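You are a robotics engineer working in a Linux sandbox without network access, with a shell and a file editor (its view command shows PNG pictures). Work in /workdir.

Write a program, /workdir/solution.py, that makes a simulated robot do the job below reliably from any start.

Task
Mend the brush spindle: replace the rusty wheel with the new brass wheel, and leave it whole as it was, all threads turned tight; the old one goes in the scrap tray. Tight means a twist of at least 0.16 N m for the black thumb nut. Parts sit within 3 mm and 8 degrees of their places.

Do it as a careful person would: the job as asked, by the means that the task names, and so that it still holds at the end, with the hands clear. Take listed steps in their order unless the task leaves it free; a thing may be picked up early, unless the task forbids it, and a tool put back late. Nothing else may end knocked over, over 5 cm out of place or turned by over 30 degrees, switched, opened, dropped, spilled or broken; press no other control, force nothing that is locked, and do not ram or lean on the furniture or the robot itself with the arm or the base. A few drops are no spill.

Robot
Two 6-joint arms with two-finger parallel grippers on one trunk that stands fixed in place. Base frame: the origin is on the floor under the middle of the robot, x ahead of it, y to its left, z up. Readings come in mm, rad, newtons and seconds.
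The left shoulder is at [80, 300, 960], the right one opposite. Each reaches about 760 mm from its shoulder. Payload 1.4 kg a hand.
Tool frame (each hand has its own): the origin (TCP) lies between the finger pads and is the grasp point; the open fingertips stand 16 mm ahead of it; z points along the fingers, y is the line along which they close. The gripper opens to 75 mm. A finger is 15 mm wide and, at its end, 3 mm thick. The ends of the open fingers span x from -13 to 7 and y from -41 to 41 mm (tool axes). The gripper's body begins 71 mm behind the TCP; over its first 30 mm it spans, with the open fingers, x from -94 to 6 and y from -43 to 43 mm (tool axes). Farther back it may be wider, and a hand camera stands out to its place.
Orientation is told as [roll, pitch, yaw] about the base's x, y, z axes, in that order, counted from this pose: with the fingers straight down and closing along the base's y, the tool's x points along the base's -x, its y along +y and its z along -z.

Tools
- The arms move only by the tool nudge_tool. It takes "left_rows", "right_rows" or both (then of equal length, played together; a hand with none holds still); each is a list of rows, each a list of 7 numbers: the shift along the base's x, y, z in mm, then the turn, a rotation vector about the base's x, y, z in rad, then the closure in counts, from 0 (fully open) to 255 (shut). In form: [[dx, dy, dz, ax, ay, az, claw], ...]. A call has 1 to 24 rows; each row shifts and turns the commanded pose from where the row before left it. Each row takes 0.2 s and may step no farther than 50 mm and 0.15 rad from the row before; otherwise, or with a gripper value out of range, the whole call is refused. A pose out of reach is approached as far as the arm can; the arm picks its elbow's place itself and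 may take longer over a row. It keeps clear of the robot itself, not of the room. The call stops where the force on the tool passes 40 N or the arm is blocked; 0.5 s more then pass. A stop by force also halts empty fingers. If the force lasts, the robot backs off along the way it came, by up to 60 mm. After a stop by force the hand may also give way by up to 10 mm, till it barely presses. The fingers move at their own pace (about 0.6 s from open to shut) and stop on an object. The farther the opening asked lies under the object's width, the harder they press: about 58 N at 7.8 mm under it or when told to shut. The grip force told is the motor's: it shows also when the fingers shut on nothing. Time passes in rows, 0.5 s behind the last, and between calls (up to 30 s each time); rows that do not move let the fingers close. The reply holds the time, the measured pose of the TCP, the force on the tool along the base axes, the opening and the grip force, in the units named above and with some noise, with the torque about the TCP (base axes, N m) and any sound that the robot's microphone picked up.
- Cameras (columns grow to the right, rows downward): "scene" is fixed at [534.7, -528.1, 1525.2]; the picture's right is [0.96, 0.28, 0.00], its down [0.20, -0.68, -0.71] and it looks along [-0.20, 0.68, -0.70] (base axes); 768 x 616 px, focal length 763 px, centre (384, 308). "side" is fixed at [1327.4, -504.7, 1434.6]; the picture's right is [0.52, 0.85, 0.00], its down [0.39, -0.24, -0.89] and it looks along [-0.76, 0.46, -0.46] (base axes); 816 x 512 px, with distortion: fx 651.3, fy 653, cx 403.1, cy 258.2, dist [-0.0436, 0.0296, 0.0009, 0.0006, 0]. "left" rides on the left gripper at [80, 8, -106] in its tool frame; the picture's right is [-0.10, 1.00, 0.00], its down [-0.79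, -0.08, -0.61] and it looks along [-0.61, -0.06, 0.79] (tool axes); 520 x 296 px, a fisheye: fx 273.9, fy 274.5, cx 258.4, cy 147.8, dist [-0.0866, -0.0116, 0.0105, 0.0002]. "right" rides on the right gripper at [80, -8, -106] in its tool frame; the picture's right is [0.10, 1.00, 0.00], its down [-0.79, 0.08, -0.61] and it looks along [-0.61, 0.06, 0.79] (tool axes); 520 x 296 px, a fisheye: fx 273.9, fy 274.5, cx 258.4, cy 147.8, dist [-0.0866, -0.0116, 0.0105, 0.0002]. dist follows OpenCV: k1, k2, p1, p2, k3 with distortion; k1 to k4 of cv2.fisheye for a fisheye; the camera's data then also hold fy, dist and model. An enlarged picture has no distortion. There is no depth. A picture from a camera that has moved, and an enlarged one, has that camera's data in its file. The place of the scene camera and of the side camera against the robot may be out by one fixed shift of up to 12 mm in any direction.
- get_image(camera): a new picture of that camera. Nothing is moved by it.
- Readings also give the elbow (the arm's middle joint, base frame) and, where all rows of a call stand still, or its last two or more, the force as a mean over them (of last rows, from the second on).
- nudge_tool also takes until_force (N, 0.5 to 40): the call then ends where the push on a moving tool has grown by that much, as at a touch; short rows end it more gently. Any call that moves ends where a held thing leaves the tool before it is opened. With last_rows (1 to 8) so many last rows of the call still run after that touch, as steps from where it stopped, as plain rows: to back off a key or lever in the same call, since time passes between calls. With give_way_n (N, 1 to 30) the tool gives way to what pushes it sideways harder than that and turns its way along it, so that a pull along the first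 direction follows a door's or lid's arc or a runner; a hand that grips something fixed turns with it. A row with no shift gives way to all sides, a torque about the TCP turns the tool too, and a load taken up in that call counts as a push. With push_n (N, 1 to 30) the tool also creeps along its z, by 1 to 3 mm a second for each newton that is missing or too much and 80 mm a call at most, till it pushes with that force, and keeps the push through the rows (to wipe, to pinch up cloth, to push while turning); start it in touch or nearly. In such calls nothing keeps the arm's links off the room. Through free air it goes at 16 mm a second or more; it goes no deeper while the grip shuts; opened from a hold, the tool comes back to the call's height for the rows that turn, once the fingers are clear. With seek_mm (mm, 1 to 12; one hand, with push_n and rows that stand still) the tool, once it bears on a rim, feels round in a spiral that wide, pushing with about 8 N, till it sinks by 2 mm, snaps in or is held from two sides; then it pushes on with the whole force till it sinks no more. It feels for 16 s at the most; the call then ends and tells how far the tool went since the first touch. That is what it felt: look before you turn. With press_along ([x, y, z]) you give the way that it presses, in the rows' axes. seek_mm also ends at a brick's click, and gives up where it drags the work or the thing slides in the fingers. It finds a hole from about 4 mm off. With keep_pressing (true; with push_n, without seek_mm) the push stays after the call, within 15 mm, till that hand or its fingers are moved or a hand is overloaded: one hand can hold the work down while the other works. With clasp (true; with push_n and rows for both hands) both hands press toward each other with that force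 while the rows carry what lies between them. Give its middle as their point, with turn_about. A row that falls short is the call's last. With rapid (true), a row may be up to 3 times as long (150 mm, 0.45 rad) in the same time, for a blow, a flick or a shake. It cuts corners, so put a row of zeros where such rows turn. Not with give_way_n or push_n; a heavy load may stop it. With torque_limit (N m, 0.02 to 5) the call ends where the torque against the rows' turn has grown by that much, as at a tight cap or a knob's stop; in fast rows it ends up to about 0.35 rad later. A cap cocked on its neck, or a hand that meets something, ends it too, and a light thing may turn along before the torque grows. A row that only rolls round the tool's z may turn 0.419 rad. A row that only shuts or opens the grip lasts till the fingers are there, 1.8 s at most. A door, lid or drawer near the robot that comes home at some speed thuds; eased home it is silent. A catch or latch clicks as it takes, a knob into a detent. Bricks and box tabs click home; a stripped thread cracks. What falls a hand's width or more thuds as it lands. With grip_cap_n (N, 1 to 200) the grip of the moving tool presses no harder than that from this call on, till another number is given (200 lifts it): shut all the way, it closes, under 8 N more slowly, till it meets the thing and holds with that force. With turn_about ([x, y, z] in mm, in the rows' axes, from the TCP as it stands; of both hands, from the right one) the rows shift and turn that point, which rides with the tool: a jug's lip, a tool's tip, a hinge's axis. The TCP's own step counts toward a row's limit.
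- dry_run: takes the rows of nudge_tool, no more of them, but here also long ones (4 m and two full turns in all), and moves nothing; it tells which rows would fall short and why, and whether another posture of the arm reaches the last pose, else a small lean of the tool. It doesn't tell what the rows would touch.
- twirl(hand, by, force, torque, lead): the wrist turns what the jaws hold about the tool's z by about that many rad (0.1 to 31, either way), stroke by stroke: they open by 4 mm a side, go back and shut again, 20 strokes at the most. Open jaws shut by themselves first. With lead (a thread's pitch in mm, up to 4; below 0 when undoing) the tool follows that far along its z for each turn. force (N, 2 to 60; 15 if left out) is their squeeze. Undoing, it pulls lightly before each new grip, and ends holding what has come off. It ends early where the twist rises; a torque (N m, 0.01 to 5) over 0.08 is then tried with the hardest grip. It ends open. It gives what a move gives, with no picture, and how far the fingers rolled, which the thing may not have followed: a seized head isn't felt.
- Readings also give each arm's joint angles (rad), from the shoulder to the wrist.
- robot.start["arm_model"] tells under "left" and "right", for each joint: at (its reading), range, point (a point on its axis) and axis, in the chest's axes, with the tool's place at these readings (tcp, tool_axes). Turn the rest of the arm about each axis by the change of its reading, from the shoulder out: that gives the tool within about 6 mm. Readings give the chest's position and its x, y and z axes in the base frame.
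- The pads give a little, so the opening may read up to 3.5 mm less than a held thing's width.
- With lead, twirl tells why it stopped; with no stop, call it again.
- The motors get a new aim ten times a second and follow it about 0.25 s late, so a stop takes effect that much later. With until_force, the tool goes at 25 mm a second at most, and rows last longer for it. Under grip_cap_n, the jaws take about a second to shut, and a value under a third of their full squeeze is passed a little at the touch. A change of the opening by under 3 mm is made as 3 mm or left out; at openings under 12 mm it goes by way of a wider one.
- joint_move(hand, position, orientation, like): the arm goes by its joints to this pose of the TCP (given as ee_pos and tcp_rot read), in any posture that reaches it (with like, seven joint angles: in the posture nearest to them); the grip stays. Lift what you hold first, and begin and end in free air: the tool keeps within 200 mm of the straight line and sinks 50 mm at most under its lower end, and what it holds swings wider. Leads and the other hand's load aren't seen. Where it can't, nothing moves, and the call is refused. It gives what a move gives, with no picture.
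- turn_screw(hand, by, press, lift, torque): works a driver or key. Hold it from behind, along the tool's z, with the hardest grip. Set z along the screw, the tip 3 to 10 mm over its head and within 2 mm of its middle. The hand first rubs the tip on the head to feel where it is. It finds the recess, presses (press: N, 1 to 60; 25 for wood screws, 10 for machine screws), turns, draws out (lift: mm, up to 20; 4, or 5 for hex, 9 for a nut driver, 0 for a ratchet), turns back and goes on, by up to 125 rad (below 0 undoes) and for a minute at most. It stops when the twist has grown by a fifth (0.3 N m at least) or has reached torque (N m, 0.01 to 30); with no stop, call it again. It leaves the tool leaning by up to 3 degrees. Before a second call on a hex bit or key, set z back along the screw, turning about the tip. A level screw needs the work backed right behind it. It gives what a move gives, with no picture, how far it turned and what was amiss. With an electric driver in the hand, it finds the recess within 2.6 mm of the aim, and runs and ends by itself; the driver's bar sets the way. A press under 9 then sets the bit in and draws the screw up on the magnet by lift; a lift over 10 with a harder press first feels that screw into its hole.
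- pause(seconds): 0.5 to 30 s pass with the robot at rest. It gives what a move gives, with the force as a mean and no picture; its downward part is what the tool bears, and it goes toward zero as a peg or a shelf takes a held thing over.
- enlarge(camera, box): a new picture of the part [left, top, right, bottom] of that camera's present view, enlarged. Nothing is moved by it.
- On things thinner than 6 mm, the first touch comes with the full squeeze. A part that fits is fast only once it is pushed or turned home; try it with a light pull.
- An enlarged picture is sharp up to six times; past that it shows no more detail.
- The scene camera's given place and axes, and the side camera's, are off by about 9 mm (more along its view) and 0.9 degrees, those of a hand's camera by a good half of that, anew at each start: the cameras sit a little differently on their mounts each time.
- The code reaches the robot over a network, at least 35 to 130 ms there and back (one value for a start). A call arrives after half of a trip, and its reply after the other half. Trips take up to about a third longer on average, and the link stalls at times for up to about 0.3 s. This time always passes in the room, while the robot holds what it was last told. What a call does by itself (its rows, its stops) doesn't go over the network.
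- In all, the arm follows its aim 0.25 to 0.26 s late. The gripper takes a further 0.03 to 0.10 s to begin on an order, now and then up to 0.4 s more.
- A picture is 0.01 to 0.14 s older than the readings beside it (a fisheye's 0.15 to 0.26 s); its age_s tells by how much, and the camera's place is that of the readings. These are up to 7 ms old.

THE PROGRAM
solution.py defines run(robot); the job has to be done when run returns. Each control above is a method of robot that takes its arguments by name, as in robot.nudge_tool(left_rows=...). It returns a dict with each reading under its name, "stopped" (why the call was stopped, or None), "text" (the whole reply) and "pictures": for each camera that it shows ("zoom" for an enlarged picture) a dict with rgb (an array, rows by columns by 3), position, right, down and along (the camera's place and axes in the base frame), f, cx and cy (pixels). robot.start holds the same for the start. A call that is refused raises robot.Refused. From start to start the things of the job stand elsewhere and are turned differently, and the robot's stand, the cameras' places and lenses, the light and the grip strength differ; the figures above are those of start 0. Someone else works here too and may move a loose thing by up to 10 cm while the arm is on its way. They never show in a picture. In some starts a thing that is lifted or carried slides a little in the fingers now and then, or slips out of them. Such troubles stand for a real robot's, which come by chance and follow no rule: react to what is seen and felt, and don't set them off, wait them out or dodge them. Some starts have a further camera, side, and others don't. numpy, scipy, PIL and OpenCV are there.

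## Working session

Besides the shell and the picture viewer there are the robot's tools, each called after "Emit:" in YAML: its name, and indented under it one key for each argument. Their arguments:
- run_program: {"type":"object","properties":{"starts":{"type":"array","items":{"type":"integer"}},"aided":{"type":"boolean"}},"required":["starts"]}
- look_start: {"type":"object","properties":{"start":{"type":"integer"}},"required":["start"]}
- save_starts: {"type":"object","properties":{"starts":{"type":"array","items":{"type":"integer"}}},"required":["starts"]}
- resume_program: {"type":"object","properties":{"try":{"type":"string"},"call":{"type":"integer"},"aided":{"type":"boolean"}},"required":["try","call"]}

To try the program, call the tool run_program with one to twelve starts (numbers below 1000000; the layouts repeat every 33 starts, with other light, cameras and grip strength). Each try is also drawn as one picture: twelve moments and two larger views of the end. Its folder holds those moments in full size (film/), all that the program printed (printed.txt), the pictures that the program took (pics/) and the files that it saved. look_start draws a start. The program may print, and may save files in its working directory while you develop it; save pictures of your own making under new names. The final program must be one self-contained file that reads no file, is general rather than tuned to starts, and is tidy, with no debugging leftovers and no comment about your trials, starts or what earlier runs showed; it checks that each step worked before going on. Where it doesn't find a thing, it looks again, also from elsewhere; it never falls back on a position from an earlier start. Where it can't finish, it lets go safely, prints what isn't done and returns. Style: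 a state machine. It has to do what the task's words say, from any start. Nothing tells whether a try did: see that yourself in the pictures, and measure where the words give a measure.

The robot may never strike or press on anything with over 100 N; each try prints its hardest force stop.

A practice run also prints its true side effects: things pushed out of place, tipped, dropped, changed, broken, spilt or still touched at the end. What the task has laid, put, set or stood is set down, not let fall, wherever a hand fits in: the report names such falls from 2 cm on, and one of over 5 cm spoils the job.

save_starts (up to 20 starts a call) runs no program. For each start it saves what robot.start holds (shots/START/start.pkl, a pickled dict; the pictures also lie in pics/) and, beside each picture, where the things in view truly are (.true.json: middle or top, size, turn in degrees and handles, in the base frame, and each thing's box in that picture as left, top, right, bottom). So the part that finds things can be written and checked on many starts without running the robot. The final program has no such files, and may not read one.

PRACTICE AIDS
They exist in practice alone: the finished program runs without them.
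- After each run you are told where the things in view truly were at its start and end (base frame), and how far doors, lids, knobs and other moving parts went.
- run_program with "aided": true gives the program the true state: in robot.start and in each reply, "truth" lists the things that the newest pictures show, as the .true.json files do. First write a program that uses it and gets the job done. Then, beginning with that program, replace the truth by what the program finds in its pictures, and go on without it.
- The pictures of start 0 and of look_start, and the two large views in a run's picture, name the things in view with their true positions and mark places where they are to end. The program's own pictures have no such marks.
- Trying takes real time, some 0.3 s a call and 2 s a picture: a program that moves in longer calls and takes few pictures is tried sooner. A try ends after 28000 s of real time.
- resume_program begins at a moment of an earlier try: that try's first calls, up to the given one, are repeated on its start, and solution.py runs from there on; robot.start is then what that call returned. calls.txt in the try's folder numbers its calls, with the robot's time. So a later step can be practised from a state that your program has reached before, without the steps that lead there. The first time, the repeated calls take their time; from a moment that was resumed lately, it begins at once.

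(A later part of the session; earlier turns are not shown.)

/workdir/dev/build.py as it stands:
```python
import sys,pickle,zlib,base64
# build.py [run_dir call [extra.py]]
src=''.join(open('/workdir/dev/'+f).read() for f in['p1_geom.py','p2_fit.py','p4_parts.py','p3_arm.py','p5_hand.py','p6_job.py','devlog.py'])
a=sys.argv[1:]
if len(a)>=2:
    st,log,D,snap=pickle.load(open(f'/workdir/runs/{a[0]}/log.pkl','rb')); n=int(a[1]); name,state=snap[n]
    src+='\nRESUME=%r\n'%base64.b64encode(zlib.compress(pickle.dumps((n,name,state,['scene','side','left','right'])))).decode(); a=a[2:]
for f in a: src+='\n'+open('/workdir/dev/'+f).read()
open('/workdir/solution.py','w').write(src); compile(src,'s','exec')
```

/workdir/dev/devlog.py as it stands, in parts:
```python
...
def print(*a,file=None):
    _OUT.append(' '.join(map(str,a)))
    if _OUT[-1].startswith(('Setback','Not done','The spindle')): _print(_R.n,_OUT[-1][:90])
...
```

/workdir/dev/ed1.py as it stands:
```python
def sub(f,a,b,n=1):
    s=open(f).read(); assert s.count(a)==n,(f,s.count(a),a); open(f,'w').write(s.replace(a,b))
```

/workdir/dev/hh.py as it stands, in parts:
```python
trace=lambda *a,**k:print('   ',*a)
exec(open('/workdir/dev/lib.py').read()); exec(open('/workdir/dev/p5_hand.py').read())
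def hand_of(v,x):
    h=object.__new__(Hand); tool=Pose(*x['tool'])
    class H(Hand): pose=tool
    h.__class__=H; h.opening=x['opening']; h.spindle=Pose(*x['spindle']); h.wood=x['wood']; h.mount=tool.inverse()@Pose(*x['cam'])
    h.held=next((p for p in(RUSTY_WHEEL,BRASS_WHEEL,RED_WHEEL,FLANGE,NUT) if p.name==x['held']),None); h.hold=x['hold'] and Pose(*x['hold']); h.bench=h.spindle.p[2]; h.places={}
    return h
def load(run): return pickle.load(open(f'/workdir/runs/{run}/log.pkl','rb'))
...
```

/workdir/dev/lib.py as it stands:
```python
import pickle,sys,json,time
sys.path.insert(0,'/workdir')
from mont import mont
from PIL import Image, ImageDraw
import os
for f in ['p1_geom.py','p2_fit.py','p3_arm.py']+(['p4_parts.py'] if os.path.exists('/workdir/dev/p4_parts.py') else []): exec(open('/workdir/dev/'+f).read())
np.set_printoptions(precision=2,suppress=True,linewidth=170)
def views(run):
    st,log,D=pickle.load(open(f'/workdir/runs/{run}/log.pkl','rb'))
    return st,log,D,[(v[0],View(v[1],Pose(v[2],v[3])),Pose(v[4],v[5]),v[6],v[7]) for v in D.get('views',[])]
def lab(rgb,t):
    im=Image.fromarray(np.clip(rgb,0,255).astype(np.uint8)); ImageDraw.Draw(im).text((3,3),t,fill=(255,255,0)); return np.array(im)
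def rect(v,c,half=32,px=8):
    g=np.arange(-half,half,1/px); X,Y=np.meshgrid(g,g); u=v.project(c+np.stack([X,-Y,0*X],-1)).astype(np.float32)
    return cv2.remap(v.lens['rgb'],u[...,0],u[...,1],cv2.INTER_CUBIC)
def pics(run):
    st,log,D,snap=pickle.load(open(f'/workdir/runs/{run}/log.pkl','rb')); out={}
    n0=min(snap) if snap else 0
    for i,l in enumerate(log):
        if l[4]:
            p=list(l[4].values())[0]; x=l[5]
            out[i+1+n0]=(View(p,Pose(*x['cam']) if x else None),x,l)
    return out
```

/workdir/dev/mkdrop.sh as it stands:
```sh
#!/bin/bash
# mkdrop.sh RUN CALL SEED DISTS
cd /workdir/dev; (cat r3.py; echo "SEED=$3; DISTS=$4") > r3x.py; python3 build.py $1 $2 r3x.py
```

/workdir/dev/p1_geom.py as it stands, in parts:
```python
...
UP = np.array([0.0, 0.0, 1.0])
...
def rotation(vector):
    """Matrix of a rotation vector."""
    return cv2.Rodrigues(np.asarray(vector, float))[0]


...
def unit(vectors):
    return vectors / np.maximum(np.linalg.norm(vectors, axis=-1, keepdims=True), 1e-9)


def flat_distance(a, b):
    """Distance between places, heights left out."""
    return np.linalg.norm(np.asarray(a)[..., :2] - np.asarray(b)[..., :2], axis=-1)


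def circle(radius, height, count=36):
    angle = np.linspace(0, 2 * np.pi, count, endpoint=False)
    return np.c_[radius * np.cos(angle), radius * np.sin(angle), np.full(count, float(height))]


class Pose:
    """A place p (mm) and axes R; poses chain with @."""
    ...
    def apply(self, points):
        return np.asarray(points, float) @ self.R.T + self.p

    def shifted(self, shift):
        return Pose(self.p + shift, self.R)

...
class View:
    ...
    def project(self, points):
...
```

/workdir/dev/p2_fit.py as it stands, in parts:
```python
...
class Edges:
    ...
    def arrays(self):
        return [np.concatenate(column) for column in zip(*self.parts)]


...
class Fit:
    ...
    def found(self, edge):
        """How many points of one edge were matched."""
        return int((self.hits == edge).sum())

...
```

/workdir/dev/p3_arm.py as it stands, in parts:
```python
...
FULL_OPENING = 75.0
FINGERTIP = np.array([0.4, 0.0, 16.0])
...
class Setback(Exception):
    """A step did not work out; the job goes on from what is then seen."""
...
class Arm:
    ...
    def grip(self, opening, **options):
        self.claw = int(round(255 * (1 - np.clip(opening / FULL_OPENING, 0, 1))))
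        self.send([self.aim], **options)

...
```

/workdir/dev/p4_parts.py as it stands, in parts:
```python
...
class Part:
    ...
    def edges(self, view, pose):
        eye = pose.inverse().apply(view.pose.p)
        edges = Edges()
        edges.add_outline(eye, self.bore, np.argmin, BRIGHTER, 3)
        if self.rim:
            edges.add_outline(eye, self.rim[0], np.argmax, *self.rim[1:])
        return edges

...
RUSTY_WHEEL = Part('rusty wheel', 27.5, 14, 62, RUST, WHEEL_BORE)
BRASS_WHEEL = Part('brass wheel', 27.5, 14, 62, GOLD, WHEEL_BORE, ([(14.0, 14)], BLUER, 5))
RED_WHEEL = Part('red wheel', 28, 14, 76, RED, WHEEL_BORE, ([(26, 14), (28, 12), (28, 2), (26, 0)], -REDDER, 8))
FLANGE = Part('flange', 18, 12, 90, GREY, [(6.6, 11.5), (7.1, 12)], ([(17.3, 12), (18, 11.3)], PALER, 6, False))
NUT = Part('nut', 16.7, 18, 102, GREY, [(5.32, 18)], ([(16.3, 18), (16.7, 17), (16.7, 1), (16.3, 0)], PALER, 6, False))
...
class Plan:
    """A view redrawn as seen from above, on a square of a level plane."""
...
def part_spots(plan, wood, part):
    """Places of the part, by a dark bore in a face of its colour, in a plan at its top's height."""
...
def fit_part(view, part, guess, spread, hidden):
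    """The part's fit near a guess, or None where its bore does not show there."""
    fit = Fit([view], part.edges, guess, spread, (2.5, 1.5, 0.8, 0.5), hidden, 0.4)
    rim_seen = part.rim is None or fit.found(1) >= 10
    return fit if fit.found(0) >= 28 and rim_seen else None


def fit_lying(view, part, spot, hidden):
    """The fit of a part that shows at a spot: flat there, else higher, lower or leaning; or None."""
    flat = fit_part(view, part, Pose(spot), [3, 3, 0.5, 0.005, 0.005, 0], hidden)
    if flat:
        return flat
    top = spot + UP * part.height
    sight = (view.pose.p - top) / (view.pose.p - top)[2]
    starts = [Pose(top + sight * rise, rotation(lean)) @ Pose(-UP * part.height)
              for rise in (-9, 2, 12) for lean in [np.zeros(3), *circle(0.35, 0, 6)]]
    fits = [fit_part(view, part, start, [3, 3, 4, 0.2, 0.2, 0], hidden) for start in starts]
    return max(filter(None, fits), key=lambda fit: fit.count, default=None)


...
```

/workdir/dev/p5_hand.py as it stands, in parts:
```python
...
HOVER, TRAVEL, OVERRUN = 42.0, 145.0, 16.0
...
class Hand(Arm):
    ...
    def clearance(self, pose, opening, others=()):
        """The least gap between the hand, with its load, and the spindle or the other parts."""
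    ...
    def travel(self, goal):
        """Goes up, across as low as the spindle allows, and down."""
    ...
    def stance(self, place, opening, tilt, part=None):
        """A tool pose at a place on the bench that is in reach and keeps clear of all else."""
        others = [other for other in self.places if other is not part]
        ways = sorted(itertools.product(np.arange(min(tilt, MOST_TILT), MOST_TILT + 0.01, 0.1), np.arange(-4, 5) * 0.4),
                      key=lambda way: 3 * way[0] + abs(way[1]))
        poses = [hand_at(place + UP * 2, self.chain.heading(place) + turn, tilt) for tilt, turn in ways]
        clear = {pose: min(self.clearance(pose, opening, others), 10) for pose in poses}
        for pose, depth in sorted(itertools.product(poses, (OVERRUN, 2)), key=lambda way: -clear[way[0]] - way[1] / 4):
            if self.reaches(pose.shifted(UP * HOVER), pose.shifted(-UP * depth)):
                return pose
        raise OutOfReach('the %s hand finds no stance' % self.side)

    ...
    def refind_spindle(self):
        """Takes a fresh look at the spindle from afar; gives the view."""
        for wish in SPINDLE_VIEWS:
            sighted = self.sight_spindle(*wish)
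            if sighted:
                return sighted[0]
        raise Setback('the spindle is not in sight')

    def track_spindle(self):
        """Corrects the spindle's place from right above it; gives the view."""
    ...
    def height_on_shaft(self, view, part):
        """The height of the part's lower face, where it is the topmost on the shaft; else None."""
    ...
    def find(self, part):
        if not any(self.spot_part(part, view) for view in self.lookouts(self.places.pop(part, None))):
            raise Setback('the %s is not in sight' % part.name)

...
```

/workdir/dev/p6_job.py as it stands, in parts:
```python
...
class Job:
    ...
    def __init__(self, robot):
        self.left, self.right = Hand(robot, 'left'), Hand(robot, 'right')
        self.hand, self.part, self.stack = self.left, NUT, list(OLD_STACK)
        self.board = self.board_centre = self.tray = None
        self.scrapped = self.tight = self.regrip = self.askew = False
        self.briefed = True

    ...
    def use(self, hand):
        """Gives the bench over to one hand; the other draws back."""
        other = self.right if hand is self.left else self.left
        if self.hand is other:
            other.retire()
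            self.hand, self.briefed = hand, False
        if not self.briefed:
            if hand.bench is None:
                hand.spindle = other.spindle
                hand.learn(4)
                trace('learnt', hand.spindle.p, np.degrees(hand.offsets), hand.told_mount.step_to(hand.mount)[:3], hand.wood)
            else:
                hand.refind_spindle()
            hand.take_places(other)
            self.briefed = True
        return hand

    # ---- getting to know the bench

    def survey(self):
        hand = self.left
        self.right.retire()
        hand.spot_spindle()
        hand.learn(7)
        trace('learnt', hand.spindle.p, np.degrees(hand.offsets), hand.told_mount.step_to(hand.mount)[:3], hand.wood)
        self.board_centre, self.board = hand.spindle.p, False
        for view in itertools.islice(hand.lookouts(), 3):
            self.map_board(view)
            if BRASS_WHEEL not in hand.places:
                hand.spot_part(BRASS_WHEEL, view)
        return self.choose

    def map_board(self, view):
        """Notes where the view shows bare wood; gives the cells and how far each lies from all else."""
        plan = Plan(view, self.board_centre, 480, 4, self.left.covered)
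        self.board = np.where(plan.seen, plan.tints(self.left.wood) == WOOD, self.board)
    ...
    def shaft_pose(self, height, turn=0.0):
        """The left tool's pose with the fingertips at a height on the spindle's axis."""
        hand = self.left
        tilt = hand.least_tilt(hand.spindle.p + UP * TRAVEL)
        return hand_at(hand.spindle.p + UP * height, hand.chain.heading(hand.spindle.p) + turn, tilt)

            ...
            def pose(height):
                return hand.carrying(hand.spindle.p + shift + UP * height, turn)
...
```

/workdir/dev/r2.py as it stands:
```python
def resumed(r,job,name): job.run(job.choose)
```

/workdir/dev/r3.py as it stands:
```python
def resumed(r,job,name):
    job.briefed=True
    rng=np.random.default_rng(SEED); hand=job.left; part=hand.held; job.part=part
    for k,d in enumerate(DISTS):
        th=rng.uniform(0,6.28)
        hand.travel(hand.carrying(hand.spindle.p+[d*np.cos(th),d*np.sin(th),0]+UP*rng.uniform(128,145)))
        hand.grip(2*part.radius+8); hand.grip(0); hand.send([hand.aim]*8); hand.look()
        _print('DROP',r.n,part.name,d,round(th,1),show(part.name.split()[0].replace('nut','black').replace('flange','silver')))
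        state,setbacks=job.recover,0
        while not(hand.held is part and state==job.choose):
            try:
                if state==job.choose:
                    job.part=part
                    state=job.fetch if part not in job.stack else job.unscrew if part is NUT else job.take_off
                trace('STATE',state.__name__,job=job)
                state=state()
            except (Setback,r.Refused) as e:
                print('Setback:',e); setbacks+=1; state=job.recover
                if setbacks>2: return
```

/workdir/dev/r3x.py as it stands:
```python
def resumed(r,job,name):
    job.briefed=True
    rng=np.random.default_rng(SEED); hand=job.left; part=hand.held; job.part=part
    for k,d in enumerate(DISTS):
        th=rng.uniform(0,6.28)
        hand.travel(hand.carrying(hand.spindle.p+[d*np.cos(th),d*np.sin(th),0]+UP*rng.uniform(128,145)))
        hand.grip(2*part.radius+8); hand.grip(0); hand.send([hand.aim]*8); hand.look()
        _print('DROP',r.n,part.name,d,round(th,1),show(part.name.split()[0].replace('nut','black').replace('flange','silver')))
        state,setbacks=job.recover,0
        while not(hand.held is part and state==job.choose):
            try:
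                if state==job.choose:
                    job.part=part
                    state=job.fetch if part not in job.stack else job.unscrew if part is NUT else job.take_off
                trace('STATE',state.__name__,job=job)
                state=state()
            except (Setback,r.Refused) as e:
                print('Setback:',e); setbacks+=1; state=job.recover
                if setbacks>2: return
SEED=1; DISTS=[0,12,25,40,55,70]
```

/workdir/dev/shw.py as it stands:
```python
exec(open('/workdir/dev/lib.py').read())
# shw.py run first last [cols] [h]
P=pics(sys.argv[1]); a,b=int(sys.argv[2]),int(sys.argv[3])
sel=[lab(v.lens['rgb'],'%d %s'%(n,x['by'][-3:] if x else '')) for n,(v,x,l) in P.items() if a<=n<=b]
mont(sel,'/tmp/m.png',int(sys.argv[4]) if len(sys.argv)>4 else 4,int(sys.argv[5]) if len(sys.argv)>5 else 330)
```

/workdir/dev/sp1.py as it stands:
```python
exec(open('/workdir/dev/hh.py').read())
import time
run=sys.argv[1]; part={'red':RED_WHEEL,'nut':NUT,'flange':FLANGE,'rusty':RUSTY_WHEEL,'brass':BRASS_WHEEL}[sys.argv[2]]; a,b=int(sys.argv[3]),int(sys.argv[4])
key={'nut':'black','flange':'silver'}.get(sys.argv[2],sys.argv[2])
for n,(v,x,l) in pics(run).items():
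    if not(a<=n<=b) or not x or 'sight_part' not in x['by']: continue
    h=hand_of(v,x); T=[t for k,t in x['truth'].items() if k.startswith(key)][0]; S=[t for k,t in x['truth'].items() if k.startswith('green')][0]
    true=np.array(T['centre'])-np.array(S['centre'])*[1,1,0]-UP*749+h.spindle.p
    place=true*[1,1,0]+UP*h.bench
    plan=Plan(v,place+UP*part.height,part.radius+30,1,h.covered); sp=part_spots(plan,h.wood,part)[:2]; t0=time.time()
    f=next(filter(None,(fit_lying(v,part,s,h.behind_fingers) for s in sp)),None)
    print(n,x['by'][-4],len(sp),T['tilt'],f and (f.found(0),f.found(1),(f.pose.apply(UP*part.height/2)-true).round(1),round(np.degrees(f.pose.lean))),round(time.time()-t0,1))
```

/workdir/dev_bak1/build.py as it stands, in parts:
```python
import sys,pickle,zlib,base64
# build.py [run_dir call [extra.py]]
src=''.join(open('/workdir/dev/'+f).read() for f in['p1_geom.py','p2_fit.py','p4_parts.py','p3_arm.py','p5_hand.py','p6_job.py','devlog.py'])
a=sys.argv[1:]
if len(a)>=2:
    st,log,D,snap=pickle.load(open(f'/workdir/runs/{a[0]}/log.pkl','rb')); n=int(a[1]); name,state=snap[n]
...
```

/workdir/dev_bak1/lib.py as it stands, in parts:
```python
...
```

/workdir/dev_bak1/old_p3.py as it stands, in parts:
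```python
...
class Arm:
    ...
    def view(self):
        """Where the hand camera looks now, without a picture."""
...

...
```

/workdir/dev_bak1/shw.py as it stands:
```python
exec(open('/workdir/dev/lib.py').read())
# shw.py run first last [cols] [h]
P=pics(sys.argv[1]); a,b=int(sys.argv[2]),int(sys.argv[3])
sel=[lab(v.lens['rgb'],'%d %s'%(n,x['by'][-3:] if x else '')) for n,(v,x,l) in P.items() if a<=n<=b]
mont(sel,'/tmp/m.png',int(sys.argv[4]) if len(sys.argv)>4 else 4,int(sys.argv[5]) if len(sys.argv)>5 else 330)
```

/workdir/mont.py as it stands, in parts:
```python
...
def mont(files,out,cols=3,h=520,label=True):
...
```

```bash
cd /workdir/dev; cat > sp2.py <<'E'
exec(open('/workdir/dev/hh.py').read())
run=sys.argv[1]; part={'red':RED_WHEEL,'nut':NUT,'flange':FLANGE,'rusty':RUSTY_WHEEL,'brass':BRASS_WHEEL}[sys.argv[2]]; ns=list(map(int,sys.argv[3:]))
key={'nut':'black','flange':'silver'}.get(sys.argv[2],sys.argv[2]); out=[]
P=pics(run)
for n in ns:
    v,x,l=P[n]
    h=hand_of(v,x); T=[t for k,t in x['truth'].items() if k.startswith(key)][0]; S=[t for k,t in x['truth'].items() if k.startswith('green')][0]
    true=np.array(T['centre'])-np.array(S['centre'])*[1,1,0]-UP*749+h.spindle.p
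    place=true*[1,1,0]+UP*h.bench
    plan=Plan(v,place+UP*part.height,part.radius+30,1,h.covered); sp=part_spots(plan,h.wood,part)[:2]
    im=v.lens['rgb'].copy()
    for s in sp:
        for u in v.project(s+circle(part.bore_radius,part.height,16)): cv2.circle(im,tuple(map(int,u)),1,(0,255,255),-1)
    f=next(filter(None,(fit_lying(v,part,s,h.behind_fingers) for s in sp)),None)
    if f:
        for u in v.project(f.pose.apply(part.edges(v,f.pose).arrays()[0])): cv2.circle(im,tuple(map(int,u)),1,(0,255,0),-1)
    out.append(lab(im,str(n)))
mont(out,'/tmp/m.png',4,400)
E
python3 sp2.py 019_start20 red 346 351 529 540
```

```text
(no output)
```

View /tmp/m.png

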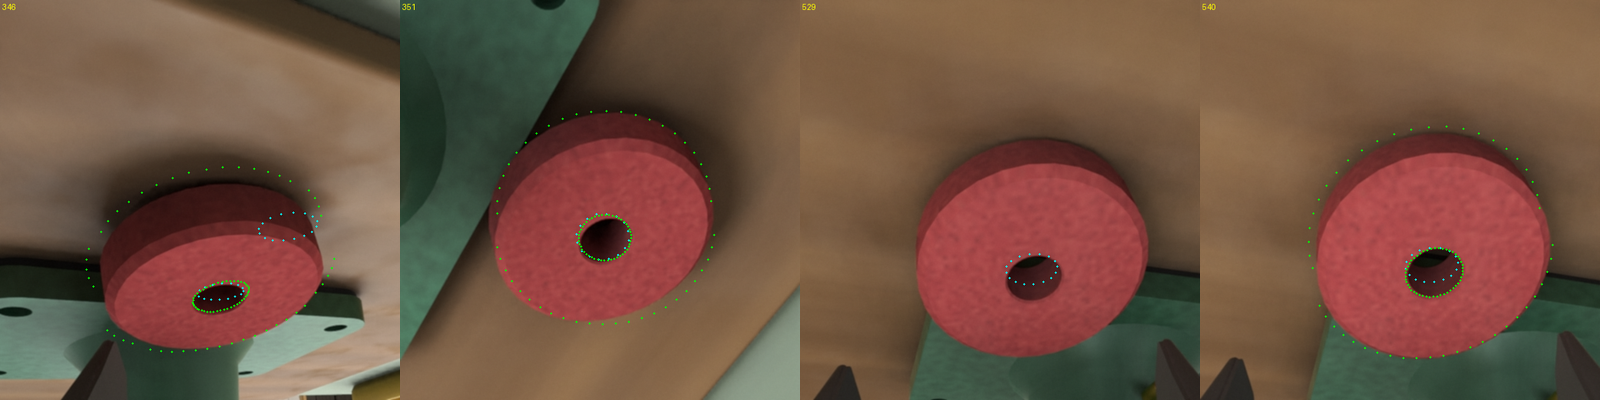

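```bash
cd /workdir/dev; python3 - <<'E'
from ed1 import sub
sub('p4_parts.py','''    flat = fit_part(view, part, Pose(spot), [3, 3, 0.5, 0.005, 0.005, 0], hidden)
    if flat:
        return flat
    top = spot + UP * part.height
    sight = (view.pose.p - top) / (view.pose.p - top)[2]
    starts = [Pose(top + sight * rise, rotation(lean)) @ Pose(-UP * part.height)
              for rise in (-9, 2, 12) for lean in [np.zeros(3), *circle(0.35, 0, 6)]]
    fits = [fit_part(view, part, start, [3, 3, 4, 0.2, 0.2, 0], hidden) for start in starts]
    return max(filter(None, fits), key=lambda fit: fit.count, default=None)
''','''    flat = fit_part(view, part, Pose(spot), [3, 3, 0.5, 0.005, 0.005, 0], hidden)
    if flat and flat.share > 0.75:
        return flat
    top = spot + UP * part.height
    sight = (view.pose.p - top) / (view.pose.p - top)[2]
    starts = [Pose(top + sight * rise + unit(sight - UP) * ahead, rotation(lean)) @ Pose(-UP * part.height)
              for rise, ahead, lean in itertools.product((-8, 2, 12), (-4, 1), [np.zeros(3), *circle(0.35, 0, 6)])]
    fits = [flat] + [fit_part(view, part, start, [3, 3, 4, 0.2, 0.2, 0], hidden) for start in starts]
    return max(filter(None, fits), key=lambda fit: fit.count * (1.3 if fit is flat else 1), default=None)
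''')
E
python3 sp1.py 019_start20 red 320 560
```

```text
342 spot_part 1 167 (46, 46, array([-0.4,  2.9, -1.7]), 13) 1.0
346 pick 2 167 (35, 11, array([ 4.8, 11.7,  6.4]), 13) 0.9
351 spot_part 1 167 (46, 48, array([-0.4,  2.1, -1.5]), 13) 1.0
354 pick 2 167 (47, 38, array([ 0.2,  1.1, -1. ]), 13) 0.9
359 spot_part 1 167 (46, 48, array([-0.3,  2.2, -1.3]), 13) 1.1
362 pick 2 167 (46, 37, array([-0.7,  1.5, -0.9]), 13) 0.9
402 spot_part 1 0 (46, 48, array([ 1.2, -1. , -0.1]), 0) 0.0
406 pick 1 0 (43, 26, array([ 2.9, -4.6,  0.2]), 0) 1.0
426 pick 2 0 (48, 18, array([ 2.3, -4.5,  0.3]), 0) 1.0
438 pick 2 0 (48, 20, array([ 0.4, -4.2,  0.2]), 0) 1.1
461 spot_part 1 0 (45, 42, array([-0.6, -0.8, -0.2]), 0) 0.0
465 pick 1 0 (48, 37, array([-2.2, -0.5,  0.4]), 0) 0.0
485 pick 1 0 (48, 37, array([-2.3, -0.1,  0.4]), 0) 0.0
497 pick 2 0 (48, 24, array([-1.5,  0.3,  0.3]), 0) 1.0
521 spot_part 1 18 (48, 47, array([-0.3, -2. ,  0.4]), 18) 1.0
525 spot_part 2 18 (48, 48, array([ 1. ,  1.1, -1.8]), 18) 0.9
529 pick 1 18 (42, 14, array([-3.6, -6.1,  3.4]), 17) 1.0
533 spot_part 1 18 (48, 47, array([ 0.3, -0.9,  0.3]), 18) 0.9
537 spot_part 2 18 (48, 48, array([ 1.2,  0.8, -1.6]), 18) 1.0
540 pick 1 18 (47, 43, array([-2. , -2.6,  0.9]), 18) 1.0
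545 spot_part 1 18 (48, 47, array([-0. , -1.5, -0.1]), 18) 1.0
549 spot_part 2 18 (48, 48, array([ 1.4,  0.9, -1.4]), 18) 0.9
552 pick 1 18 (44, 16, array([-3.8, -6.3,  3.5]), 17) 1.0
556 spot_part 1 18 (48, 47, array([ 0.7, -1.1, -0.7]), 18) 1.0
560 spot_part 2 18 (48, 48, array([ 1.7,  1.8, -1.5]), 18) 1.0
```

```bash
cd /workdir/dev; python3 - <<'E'
from ed1 import sub
sub('p4_parts.py','''    top = spot + UP * part.height
    sight = (view.pose.p - top) / (view.pose.p - top)[2]
    starts = [Pose(top + sight * rise + unit(sight - UP) * ahead, rotation(lean)) @ Pose(-UP * part.height)
              for rise, ahead, lean in itertools.product((-8, 2, 12), (-4, 1), [np.zeros(3), *circle(0.35, 0, 6)])]
    fits = [flat] + [fit_part(view, part, start, [3, 3, 4, 0.2, 0.2, 0], hidden) for start in starts]
    return max(filter(None, fits), key=lambda fit: fit.count * (1.3 if fit is flat else 1), default=None)
''','''    top = spot + UP * part.height
    sight = (view.pose.p - top) / (view.pose.p - top)[2]

    def best(starts):
        fits = [fit_part(view, part, start, [3, 3, 3, 0.2, 0.2, 0], hidden) for start in starts]
        return max(filter(None, fits), key=lambda fit: fit.count, default=None)

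    askew = best(Pose(top + sight * 5 + unit(sight - UP) * ahead, rotation(lean)) @ Pose(-UP * part.height)
                 for ahead in (-5, -2, 1) for lean in [np.zeros(3), *circle(0.35, 0, 6)])
    askew = askew and best(askew.pose.shifted(sight * rise) for rise in (0, -4, 4, -8, 8, -13))
    return askew if askew and (flat is None or askew.count > 1.3 * flat.count) else flat
''')
E
python3 sp1.py 019_start20 red 320 560
```

```text
342 spot_part 1 167 (47, 46, array([-1. ,  2.9, -1. ]), 13) 0.6
346 pick 2 167 (45, 42, array([2.4, 1.6, 2.6]), 13) 0.6
351 spot_part 1 167 (47, 48, array([-0.6,  2.1, -1.2]), 13) 0.7
354 pick 2 167 (46, 42, array([-0. ,  0.5, -1.3]), 13) 0.7
359 spot_part 1 167 (46, 48, array([ 0. ,  2.1, -1.9]), 13) 0.7
362 pick 2 167 (46, 38, array([-0.7,  1.6, -0.8]), 13) 0.6
402 spot_part 1 0 (46, 48, array([ 1.2, -1. , -0.1]), 0) 0.0
406 pick 1 0 (43, 26, array([ 2.9, -4.6,  0.2]), 0) 0.7
426 pick 2 0 (48, 18, array([ 2.3, -4.5,  0.3]), 0) 0.7
438 pick 2 0 (48, 20, array([ 0.4, -4.2,  0.2]), 0) 0.7
461 spot_part 1 0 (45, 42, array([-0.6, -0.8, -0.2]), 0) 0.0
465 pick 1 0 (48, 37, array([-2.2, -0.5,  0.4]), 0) 0.0
485 pick 1 0 (48, 37, array([-2.3, -0.1,  0.4]), 0) 0.0
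497 pick 2 0 (48, 24, array([-1.5,  0.3,  0.3]), 0) 0.7
521 spot_part 1 18 (48, 48, array([-0.3, -2. ,  0.5]), 18) 0.6
525 spot_part 2 18 (48, 48, array([ 0.8,  1.2, -1.6]), 18) 0.6
529 pick 1 18 (48, 46, array([-2.2, -2.2,  0.7]), 18) 0.6
533 spot_part 1 18 (48, 48, array([ 0.3, -0.9,  0.2]), 18) 0.6
537 spot_part 2 18 (48, 48, array([ 1.1,  0.9, -1.4]), 18) 0.6
540 pick 1 18 (48, 45, array([-1.9, -2.4,  0.8]), 18) 0.7
545 spot_part 1 18 (48, 48, array([-0.4, -1.2,  0.6]), 18) 0.6
549 spot_part 2 18 (48, 48, array([ 1.3,  1. , -1.3]), 18) 0.5
552 pick 1 18 (48, 46, array([-2.3, -2.2,  0.7]), 18) 0.6
556 spot_part 1 18 (48, 47, array([ 0.3, -0.9,  0. ]), 18) 0.6
560 spot_part 2 18 (48, 48, array([ 1.6,  1.9, -1.3]), 18) 0.6
```

```bash
cd /workdir/dev; cat > sp3.py <<'E'
exec(open('/workdir/dev/hh.py').read())
import glob
keys={RED_WHEEL:'red',NUT:'black',FLANGE:'silver',RUSTY_WHEEL:'rusty',BRASS_WHEEL:'brass'}; tot=0
for d in sorted(glob.glob('/workdir/runs/'+sys.argv[1])):
  run=os.path.basename(d)
  for n,(v,x,l) in pics(run).items():
    if not x or 'sight_part' not in x['by']: continue
    h=hand_of(v,x); S=[t for k,t in x['truth'].items() if k.startswith('green')][0]
    c={}
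    for part,key in keys.items():
        for k,t in x['truth'].items():
            if k.startswith(key) and t['centre'][2]<775:
                true=np.array(t['centre'])-np.array(S['centre'])*[1,1,0]-UP*749+h.spindle.p; c[part]=(np.linalg.norm(v.project(true)-v.size/2),true)
    if not c: continue
    part=min(c,key=lambda p:c[p][0]); true=c[part][1]; place=true-UP*part.height/2
    if 'pick' in x['by'] and h.pose.apply(FINGERTIP)[2]<h.bench+12: place[2]=h.pose.apply(FINGERTIP)[2]-2
    plan=Plan(v,place+UP*part.height,part.radius+30,1,h.covered); sp=part_spots(plan,h.wood,part)[:2]
    f=next(filter(None,(fit_lying(v,part,s,h.behind_fingers) for s in sp)),None); tot+=1
    if f is None or f.pose.lean>0.02 or abs(f.pose.p[2]-place[2])>2:
        print(run,n,part.name,x['by'][-4],len(sp),f and (f.found(0),f.found(1),(f.pose.apply(UP*part.height/2)-true).round(1),round(np.degrees(f.pose.lean))))
print(tot)
E
python3 sp3.py '01[78]_*' | cut -c1-130 | tail -30; ./mkdrop.sh 018_start20 147 2 "[5,12,22,35,50,60,65,70]"
```

```text
017_start14 633 flange pick 0 None
017_start15 418 flange pick 0 None
017_start19 619 nut pick 0 None
017_start8 660 nut pick 0 None
017_start9 483 red wheel pick 1 (48, 46, array([-3.7, -0.9, -2. ]), 0)
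018_start21 341 rusty wheel pick 0 None
018_start22 514 red wheel pick 0 None
018_start26 414 brass wheel pick 0 None
018_start29 34 brass wheel spot_part 0 None
018_start29 35 brass wheel spot_part 0 None
018_start29 36 brass wheel spot_part 0 None
018_start29 40 brass wheel spot_part 0 None
018_start29 41 brass wheel spot_part 0 None
018_start29 42 brass wheel spot_part 0 None
018_start31 438 flange pick 0 None
360
```

Emit:
resume_program:
  try: "018_start20"
  call: 147
  aided: true

```text
start 20: the program ran to its end; ended at 458 s after 198 calls; force stops 0; side effects: none; picture: runs/020_start20/film.png
truly, at the start (base frame, mm): brass wheel middle [303.0, 240.0, 756.0], turned -40.0 degrees; red scouring wheel middle [516.0, 156.0, 832.0], turned -45.0 degrees; silver clamp flange middle [516.0, 156.0, 845.0], turned -45.0 degrees; black thumb nut middle [516.0, 156.0, 860.0], turned -45.0 degrees; rusty wheel middle [516.0, 156.0, 818.0], turned -45.0 degrees; scrap tray top [634.0, -145.0, 744.0], turned -45.0 degrees; dark hardboard middle [435.0, 202.0, 744.0], turned -45.0 degrees; green brush spindle middle [516.0, 156.0, 804.0], turned -45.0 degrees; brush spindle leaflet middle [680.0, 432.0, 873.0], turned -38.0 degrees; teal t-shirt middle [233.0, 605.0, 779.0], its own corners (two of the hem, then the upper outer ends) [[282.0, 595.0, 745.0], [228.0, 596.0, 745.0], [172.0, 706.0, 745.0], [238.0, 652.0, 745.0]], the middle of its top edge [226.0, 643.0, 802.0], 16% lying open
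truly, at the end (base frame, mm): brass wheel middle [303.0, 241.0, 756.0], turned -40.0 degrees; red scouring wheel middle [516.0, 156.0, 832.0], turned -45.0 degrees; silver clamp flange middle [516.0, 156.0, 845.0], turned -45.0 degrees; black thumb nut middle [289.0, 451.0, 756.0], turned -45.0 degrees; rusty wheel middle [516.0, 156.0, 818.0], turned -45.0 degrees; scrap tray top [634.0, -145.0, 744.0], turned -45.0 degrees; green brush spindle middle [516.0, 156.0, 804.0], turned -45.0 degrees; dark hardboard middle [435.0, 202.0, 744.0], turned -45.0 degrees; brush spindle leaflet middle [680.0, 432.0, 873.0], turned -38.0 degrees; funnel middle [509.0, -580.0, 872.0], turned -5.0 degrees; folded grey t-shirt middle [791.0, -5.0, 771.0], turned -44.0 degrees; folded grey t-shirt middle [795.0, -12.0, 750.0], turned -46.0 degrees; scrap tray middle [634.0, -145.0, 751.0], turned -45.0 degrees
DROP 152 nut 5 1.6 [('black', [289.0, 451.0, 756.0], -45.0, 90)]
222 Setback: the nut is not in sight
284 Setback: the nut is not in sight
345 Setback: the left arm does not reach that far
```

```bash
cd /workdir/dev; ./mkdrop.sh 018_start20 147 3 "[65,58,50,70,45,35]"
```

```text
(no output)
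```

Emit:
resume_program:
  try: "018_start20"
  call: 147
  aided: true

```text
start 20: the program ran to its end; ended at 354 s after 101 calls; force stops 0; side effects: none; picture: runs/021_start20/film.png
truly, at the start (base frame, mm): brass wheel middle [303.0, 240.0, 756.0], turned -40.0 degrees; red scouring wheel middle [516.0, 156.0, 832.0], turned -45.0 degrees; silver clamp flange middle [516.0, 156.0, 845.0], turned -45.0 degrees; black thumb nut middle [516.0, 156.0, 860.0], turned -45.0 degrees; rusty wheel middle [516.0, 156.0, 818.0], turned -45.0 degrees; scrap tray top [634.0, -145.0, 744.0], turned -45.0 degrees; dark hardboard middle [435.0, 202.0, 744.0], turned -45.0 degrees; green brush spindle middle [516.0, 156.0, 804.0], turned -45.0 degrees; brush spindle leaflet middle [680.0, 432.0, 873.0], turned -38.0 degrees; teal t-shirt middle [233.0, 605.0, 779.0], its own corners (two of the hem, then the upper outer ends) [[282.0, 595.0, 745.0], [228.0, 596.0, 745.0], [172.0, 706.0, 745.0], [238.0, 652.0, 745.0]], the middle of its top edge [226.0, 643.0, 802.0], 16% lying open
truly, at the end (base frame, mm): brass wheel middle [303.0, 241.0, 756.0], turned -40.0 degrees; red scouring wheel middle [516.0, 156.0, 832.0], turned -45.0 degrees; silver clamp flange middle [516.0, 156.0, 845.0], turned -45.0 degrees; black thumb nut middle [533.0, 104.0, 770.0], turned 0.0 degrees; rusty wheel middle [516.0, 156.0, 818.0], turned -45.0 degrees; scrap tray top [634.0, -145.0, 744.0], turned -45.0 degrees; green brush spindle middle [516.0, 156.0, 804.0], turned -45.0 degrees; dark hardboard middle [435.0, 202.0, 744.0], turned -45.0 degrees; brush spindle leaflet middle [680.0, 432.0, 873.0], turned -38.0 degrees; folded grey t-shirt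 middle [791.0, -5.0, 771.0], turned -44.0 degrees; folded grey t-shirt middle [795.0, -12.0, 750.0], turned -46.0 degrees; scrap tray middle [634.0, -145.0, 751.0], turned -45.0 degrees; funnel middle [509.0, -580.0, 872.0], turned -5.0 degrees
DROP 152 nut 65 0.5 [('black', [664.0, 281.0, 749.0], 23.0, 0)]
DROP 222 nut 58 5.0 [('black', [533.0, 104.0, 770.0], 0.0, 0)]
232 Setback: the spindle is not where it was
240 Setback: the spindle is not where it was
248 Setback: the spindle is not where it was
```

```bash
cd /workdir/dev; tail -16 ../runs/021_start20/trace.txt | cut -c1-130; python3 shw.py 021_start20 226 240 5 300
```

```text
   !! sound 149 thud
== 152 t=249 recover ['rusty', 'red', 'flange'] nut [([664.0, 281.0, 749.0], 23.0, 0)]
   162 track 60 1.0 [-0.6  -0.96  0.1 ] [0.49 0.41 0.48]
== 185 t=281 fetch ['rusty', 'red', 'flange'] None [([664.0, 281.0, 749.0], 23.0, 0)]
   212 touch nut -6.65 [ 0.43 -1.71 -0.19]
   216 hold nut 48 17 [ 1.72  0.22 -0.8 ] 1.64
   !! sound 219 thud
== 222 t=327 recover ['rusty', 'red', 'flange'] nut [([533.0, 104.0, 770.0], 0.0, 0)]
   232 track 33 0.55 [-0.79 -0.36  0.55] [1.82 1.76 0.49]
Setback: the spindle is not where it was
== 232 t=338 recover ['rusty', 'red', 'flange'] None [([533.0, 104.0, 770.0], 0.0, 0)]
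   240 track 32 0.54 [-0.22 -0.56  0.58] [1.17 1.12 0.5 ]
Setback: the spindle is not where it was
== 240 t=346 recover ['rusty', 'red', 'flange'] None [([533.0, 104.0, 770.0], 0.0, 0)]
   248 track 33 0.55 [-0.27 -0.59  0.28] [1.54 1.5  0.48]
Setback: the spindle is not where it was
```

View /tmp/m.png

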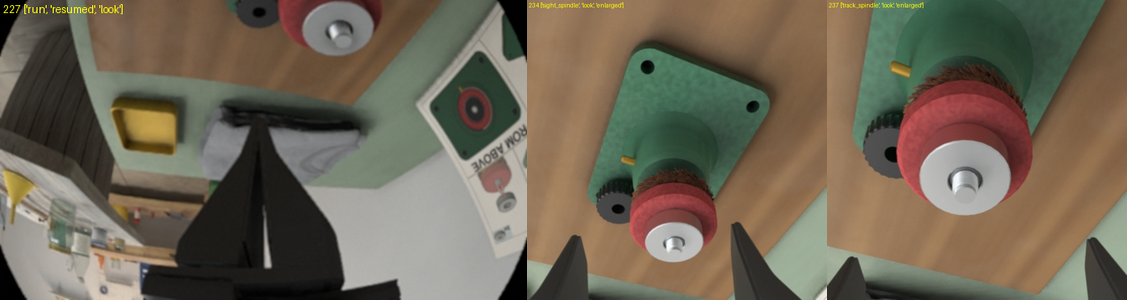

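```bash
cd /workdir/dev; python3 - <<'E'
from ed1 import sub
sub('p6_job.py','''        hand.refind_spindle()
        if not hand.held:
            hand.grip(FULL_OPENING)
            hand.travel(self.shaft_pose(TRAVEL))
            height = hand.height_on_shaft(hand.track_spindle(), self.part)
            if height is None:
                hand.find(self.part)
            else:
                hand.places.pop(self.part, None)
            self.stack = [part for part in self.stack if part is not self.part] + [self.part] * (height is not None)
            self.askew = self.part is not NUT and height is not None
        return self.choose
''','''        hand.refind_spindle()
        if hand.held:
            return self.choose
        hand.grip(FULL_OPENING)
        on_shaft = hand.height_on_shaft(self.view_shaft(), self.part) is not None
        if on_shaft:
            hand.places.pop(self.part, None)
        else:
            hand.find(self.part)
        self.stack = [part for part in self.stack if part is not self.part] + [self.part] * on_shaft
        self.redo = on_shaft and self.part is not NUT
        if on_shaft or (self.part is RUSTY_WHEEL and flat_distance(hand.places[self.part], hand.spindle.p) > 130):
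            return self.choose
        return self.fetch

    def view_shaft(self):
        """A view from right above the shaft, from the first side on which nothing covers the plate."""
        for turn in (0, 0.9, -0.9):
            self.left.travel(self.shaft_pose(TRAVEL, turn))
            with contextlib.suppress(Setback):
                return self.left.track_spindle()
        raise Setback('the spindle is not where it was')
''')
s=open('p6_job.py').read().replace('self.askew','self.redo'); open('p6_job.py','w').write(s)
sub('p5_hand.py',"clear = {pose: min(self.clearance(pose, opening, others), 10) for pose in poses}",
"clear = {pose: sum(min(self.clearance(pose.shifted(UP * lift), opening, others), 10) for lift in (0, 22))\n                 for pose in poses}")
sub('r3.py',"job.briefed=True","job.briefed=True; job.redo=False")
sub('r2.py',"job.run(job.choose)","job.redo=False; job.run(job.choose)")
E
./mkdrop.sh 018_start20 147 3 "[65,58,50,70,45,35]"
```

```text
(no output)
```

Emit:
resume_program:
  try: "018_start20"
  call: 147
  aided: true

```text
start 20: the program ran to its end; ended at 609 s after 334 calls; force stops 0; side effects: none; picture: runs/022_start20/film.png
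truly, at the start (base frame, mm): brass wheel middle [303.0, 240.0, 756.0], turned -40.0 degrees; red scouring wheel middle [516.0, 156.0, 832.0], turned -45.0 degrees; silver clamp flange middle [516.0, 156.0, 845.0], turned -45.0 degrees; black thumb nut middle [516.0, 156.0, 860.0], turned -45.0 degrees; rusty wheel middle [516.0, 156.0, 818.0], turned -45.0 degrees; scrap tray top [634.0, -145.0, 744.0], turned -45.0 degrees; dark hardboard middle [435.0, 202.0, 744.0], turned -45.0 degrees; green brush spindle middle [516.0, 156.0, 804.0], turned -45.0 degrees; brush spindle leaflet middle [680.0, 432.0, 873.0], turned -38.0 degrees; teal t-shirt middle [233.0, 605.0, 779.0], its own corners (two of the hem, then the upper outer ends) [[282.0, 595.0, 745.0], [228.0, 596.0, 745.0], [172.0, 706.0, 745.0], [238.0, 652.0, 745.0]], the middle of its top edge [226.0, 643.0, 802.0], 16% lying open
truly, at the end (base frame, mm): brass wheel middle [303.0, 241.0, 756.0], turned -40.0 degrees; red scouring wheel middle [516.0, 156.0, 832.0], turned -44.0 degrees; silver clamp flange middle [516.0, 156.0, 845.0], turned -44.0 degrees; black thumb nut middle [798.0, 218.0, 757.0], turned -125.0 degrees; rusty wheel middle [516.0, 156.0, 818.0], turned -45.0 degrees; scrap tray top [634.0, -145.0, 744.0], turned -45.0 degrees; green brush spindle middle [516.0, 156.0, 804.0], turned -45.0 degrees; dark hardboard middle [435.0, 202.0, 744.0], turned -45.0 degrees; brush spindle leaflet middle [680.0, 433.0, 873.0], turned -38.0 degrees; funnel middle [509.0, -580.0, 872.0], turned -5.0 degrees; folded grey t-shirt middle [791.0, -5.0, 771.0], turned -44.0 degrees; folded grey t-shirt middle [795.0, -12.0, 750.0], turned -46.0 degrees
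DROP 152 nut 65 0.5 [('black', [664.0, 281.0, 749.0], 23.0, 0)]
DROP 244 nut 58 5.0 [('black', [530.0, 103.0, 770.0], 1.0, 0)]
DROP 287 nut 50 0.6 [('black', [798.0, 218.0, 757.0], -125.0, 90)]
357 Setback: the nut is not in sight
419 Setback: the nut is not in sight
481 Setback: the nut is not in sight
```

```bash
cd /workdir/dev; ./mkdrop.sh 018_start20 441 4 "[4,70,85,55,8,40,20,95]"
```

```text
(no output)
```

Emit:
resume_program:
  try: "018_start20"
  call: 441
  aided: true

```text
start 20: the program ran to its end; ended at 752 s after 176 calls; force stops 0; side effects: none; picture: runs/023_start20/film.png
truly, at the start (base frame, mm): brass wheel middle [303.0, 240.0, 756.0], turned -40.0 degrees; red scouring wheel middle [516.0, 156.0, 832.0], turned -45.0 degrees; silver clamp flange middle [516.0, 156.0, 845.0], turned -45.0 degrees; black thumb nut middle [516.0, 156.0, 860.0], turned -45.0 degrees; rusty wheel middle [516.0, 156.0, 818.0], turned -45.0 degrees; scrap tray top [634.0, -145.0, 744.0], turned -45.0 degrees; dark hardboard middle [435.0, 202.0, 744.0], turned -45.0 degrees; green brush spindle middle [516.0, 156.0, 804.0], turned -45.0 degrees; brush spindle leaflet middle [680.0, 432.0, 873.0], turned -38.0 degrees; teal t-shirt middle [233.0, 605.0, 779.0], its own corners (two of the hem, then the upper outer ends) [[282.0, 595.0, 745.0], [228.0, 596.0, 745.0], [172.0, 706.0, 745.0], [238.0, 652.0, 745.0]], the middle of its top edge [226.0, 643.0, 802.0], 16% lying open
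truly, at the end (base frame, mm): brass wheel middle [606.0, 185.0, 756.0], turned -58.0 degrees; red scouring wheel middle [378.0, 199.0, 756.0], turned -45.0 degrees; silver clamp flange middle [489.0, 303.0, 755.0], turned -27.0 degrees; black thumb nut middle [414.0, 263.0, 758.0], turned 30.0 degrees; rusty wheel middle [629.0, -150.0, 751.0], turned -84.0 degrees; scrap tray top [634.0, -145.0, 744.0], turned -45.0 degrees; green brush spindle middle [516.0, 156.0, 804.0], turned -45.0 degrees; dark hardboard middle [435.0, 202.0, 744.0], turned -45.0 degrees; brush spindle leaflet middle [680.0, 432.0, 873.0], turned -38.0 degrees; funnel middle [509.0, -580.0, 872.0], turned -5.0 degrees; folded grey t-shirt middle [791.0, -5.0, 771.0], turned -44.0 degrees; folded grey t-shirt middle [795.0, -12.0, 750.0], turned -46.0 degrees; scrap tray middle [634.0, -145.0, 751.0], turned -45.0 degrees
DROP 447 brass wheel 4 5.9 [('brass', [606.0, 185.0, 756.0], -58.0, 180)]
509 Setback: the brass wheel is not in sight
563 Setback: the brass wheel is not in sight
617 Setback: the brass wheel is not in sight
```

```bash
cd /workdir/dev; python3 shw.py 023_start20 462 490 4 260
```

```text
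(no output)
```

View /tmp/m.png

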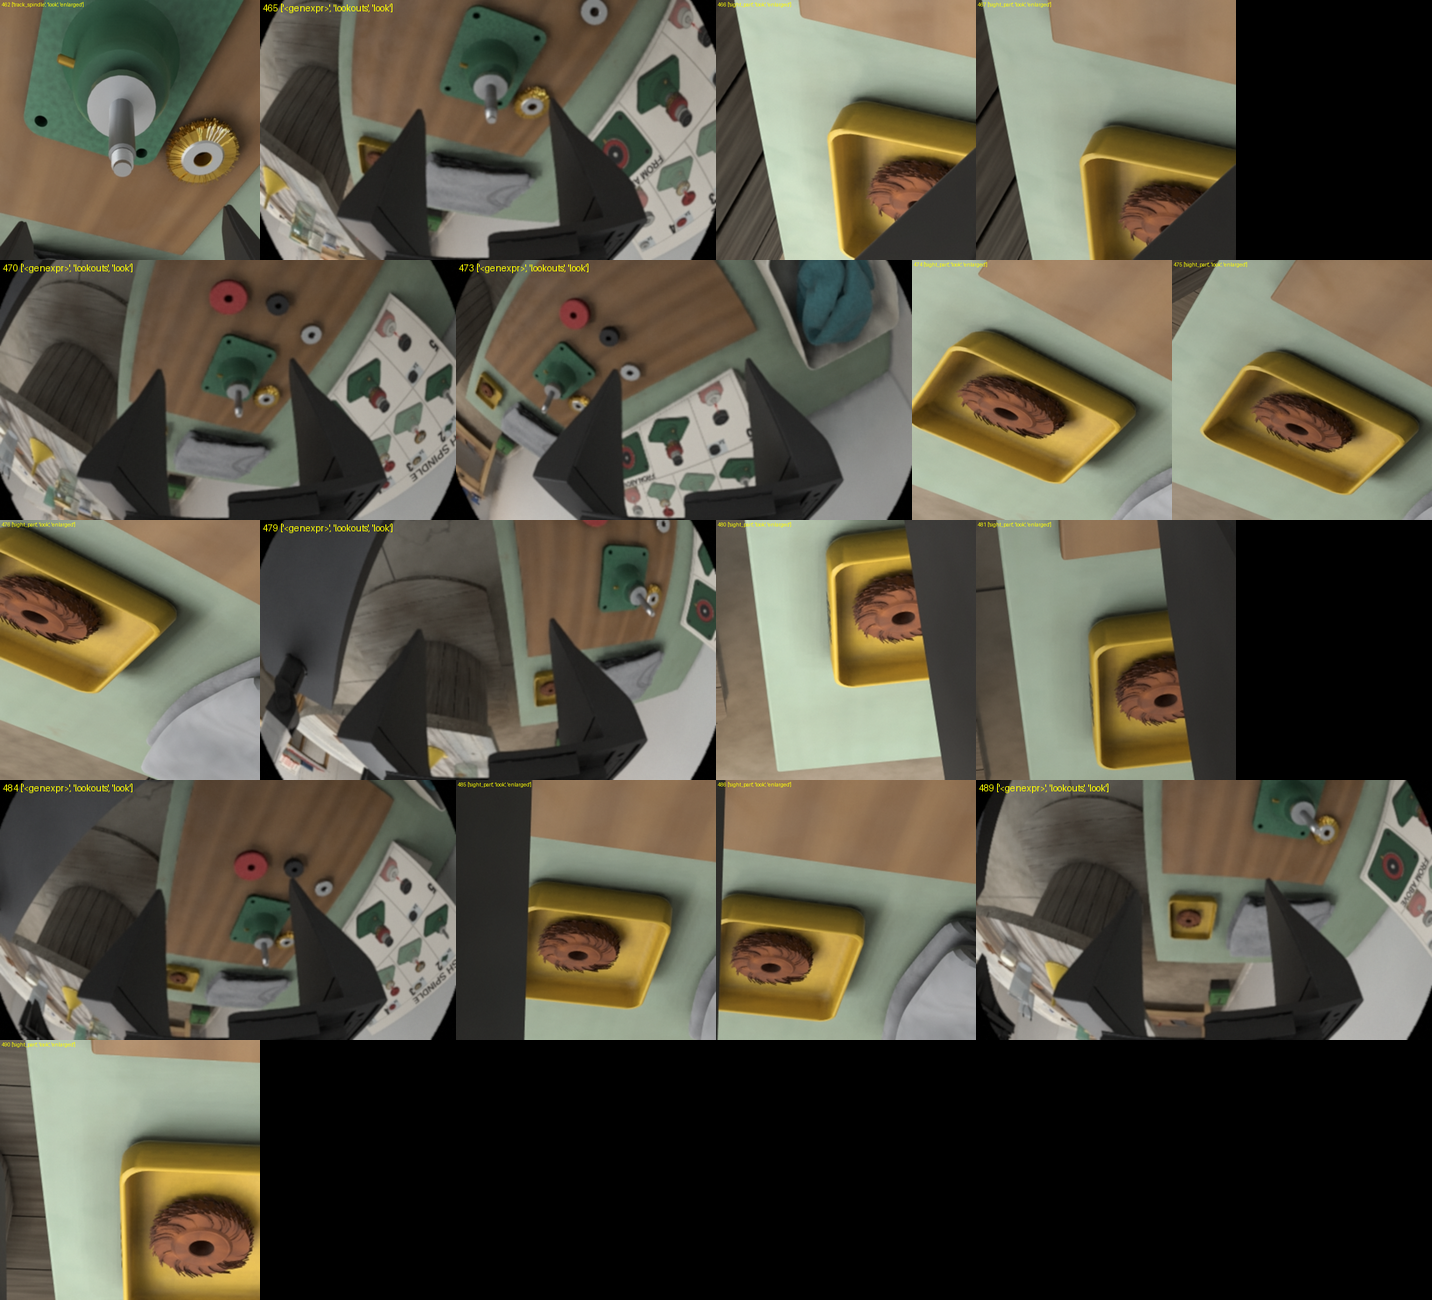

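```bash
cd /workdir/dev; python3 - <<'E'
exec(open('hh.py').read())
P=pics('018_start20'); out=[]
for n,(v,x,l) in P.items():
    if x and ((n<40 or 400<n<445) and ('sight_part' in x['by'] or 'check_hold' in x['by'])): out.append(lab(v.lens['rgb'],str(n)))
P=pics('019_start20')
v=P[521][0]; 
out=out[:3]+[lab(pics('023_start20')[462][0].lens['rgb'],'flipped')]
st=load('018_start20')[0]
mont(out,'/tmp/m.png',4,330)
E
```

```text
(no output)
```

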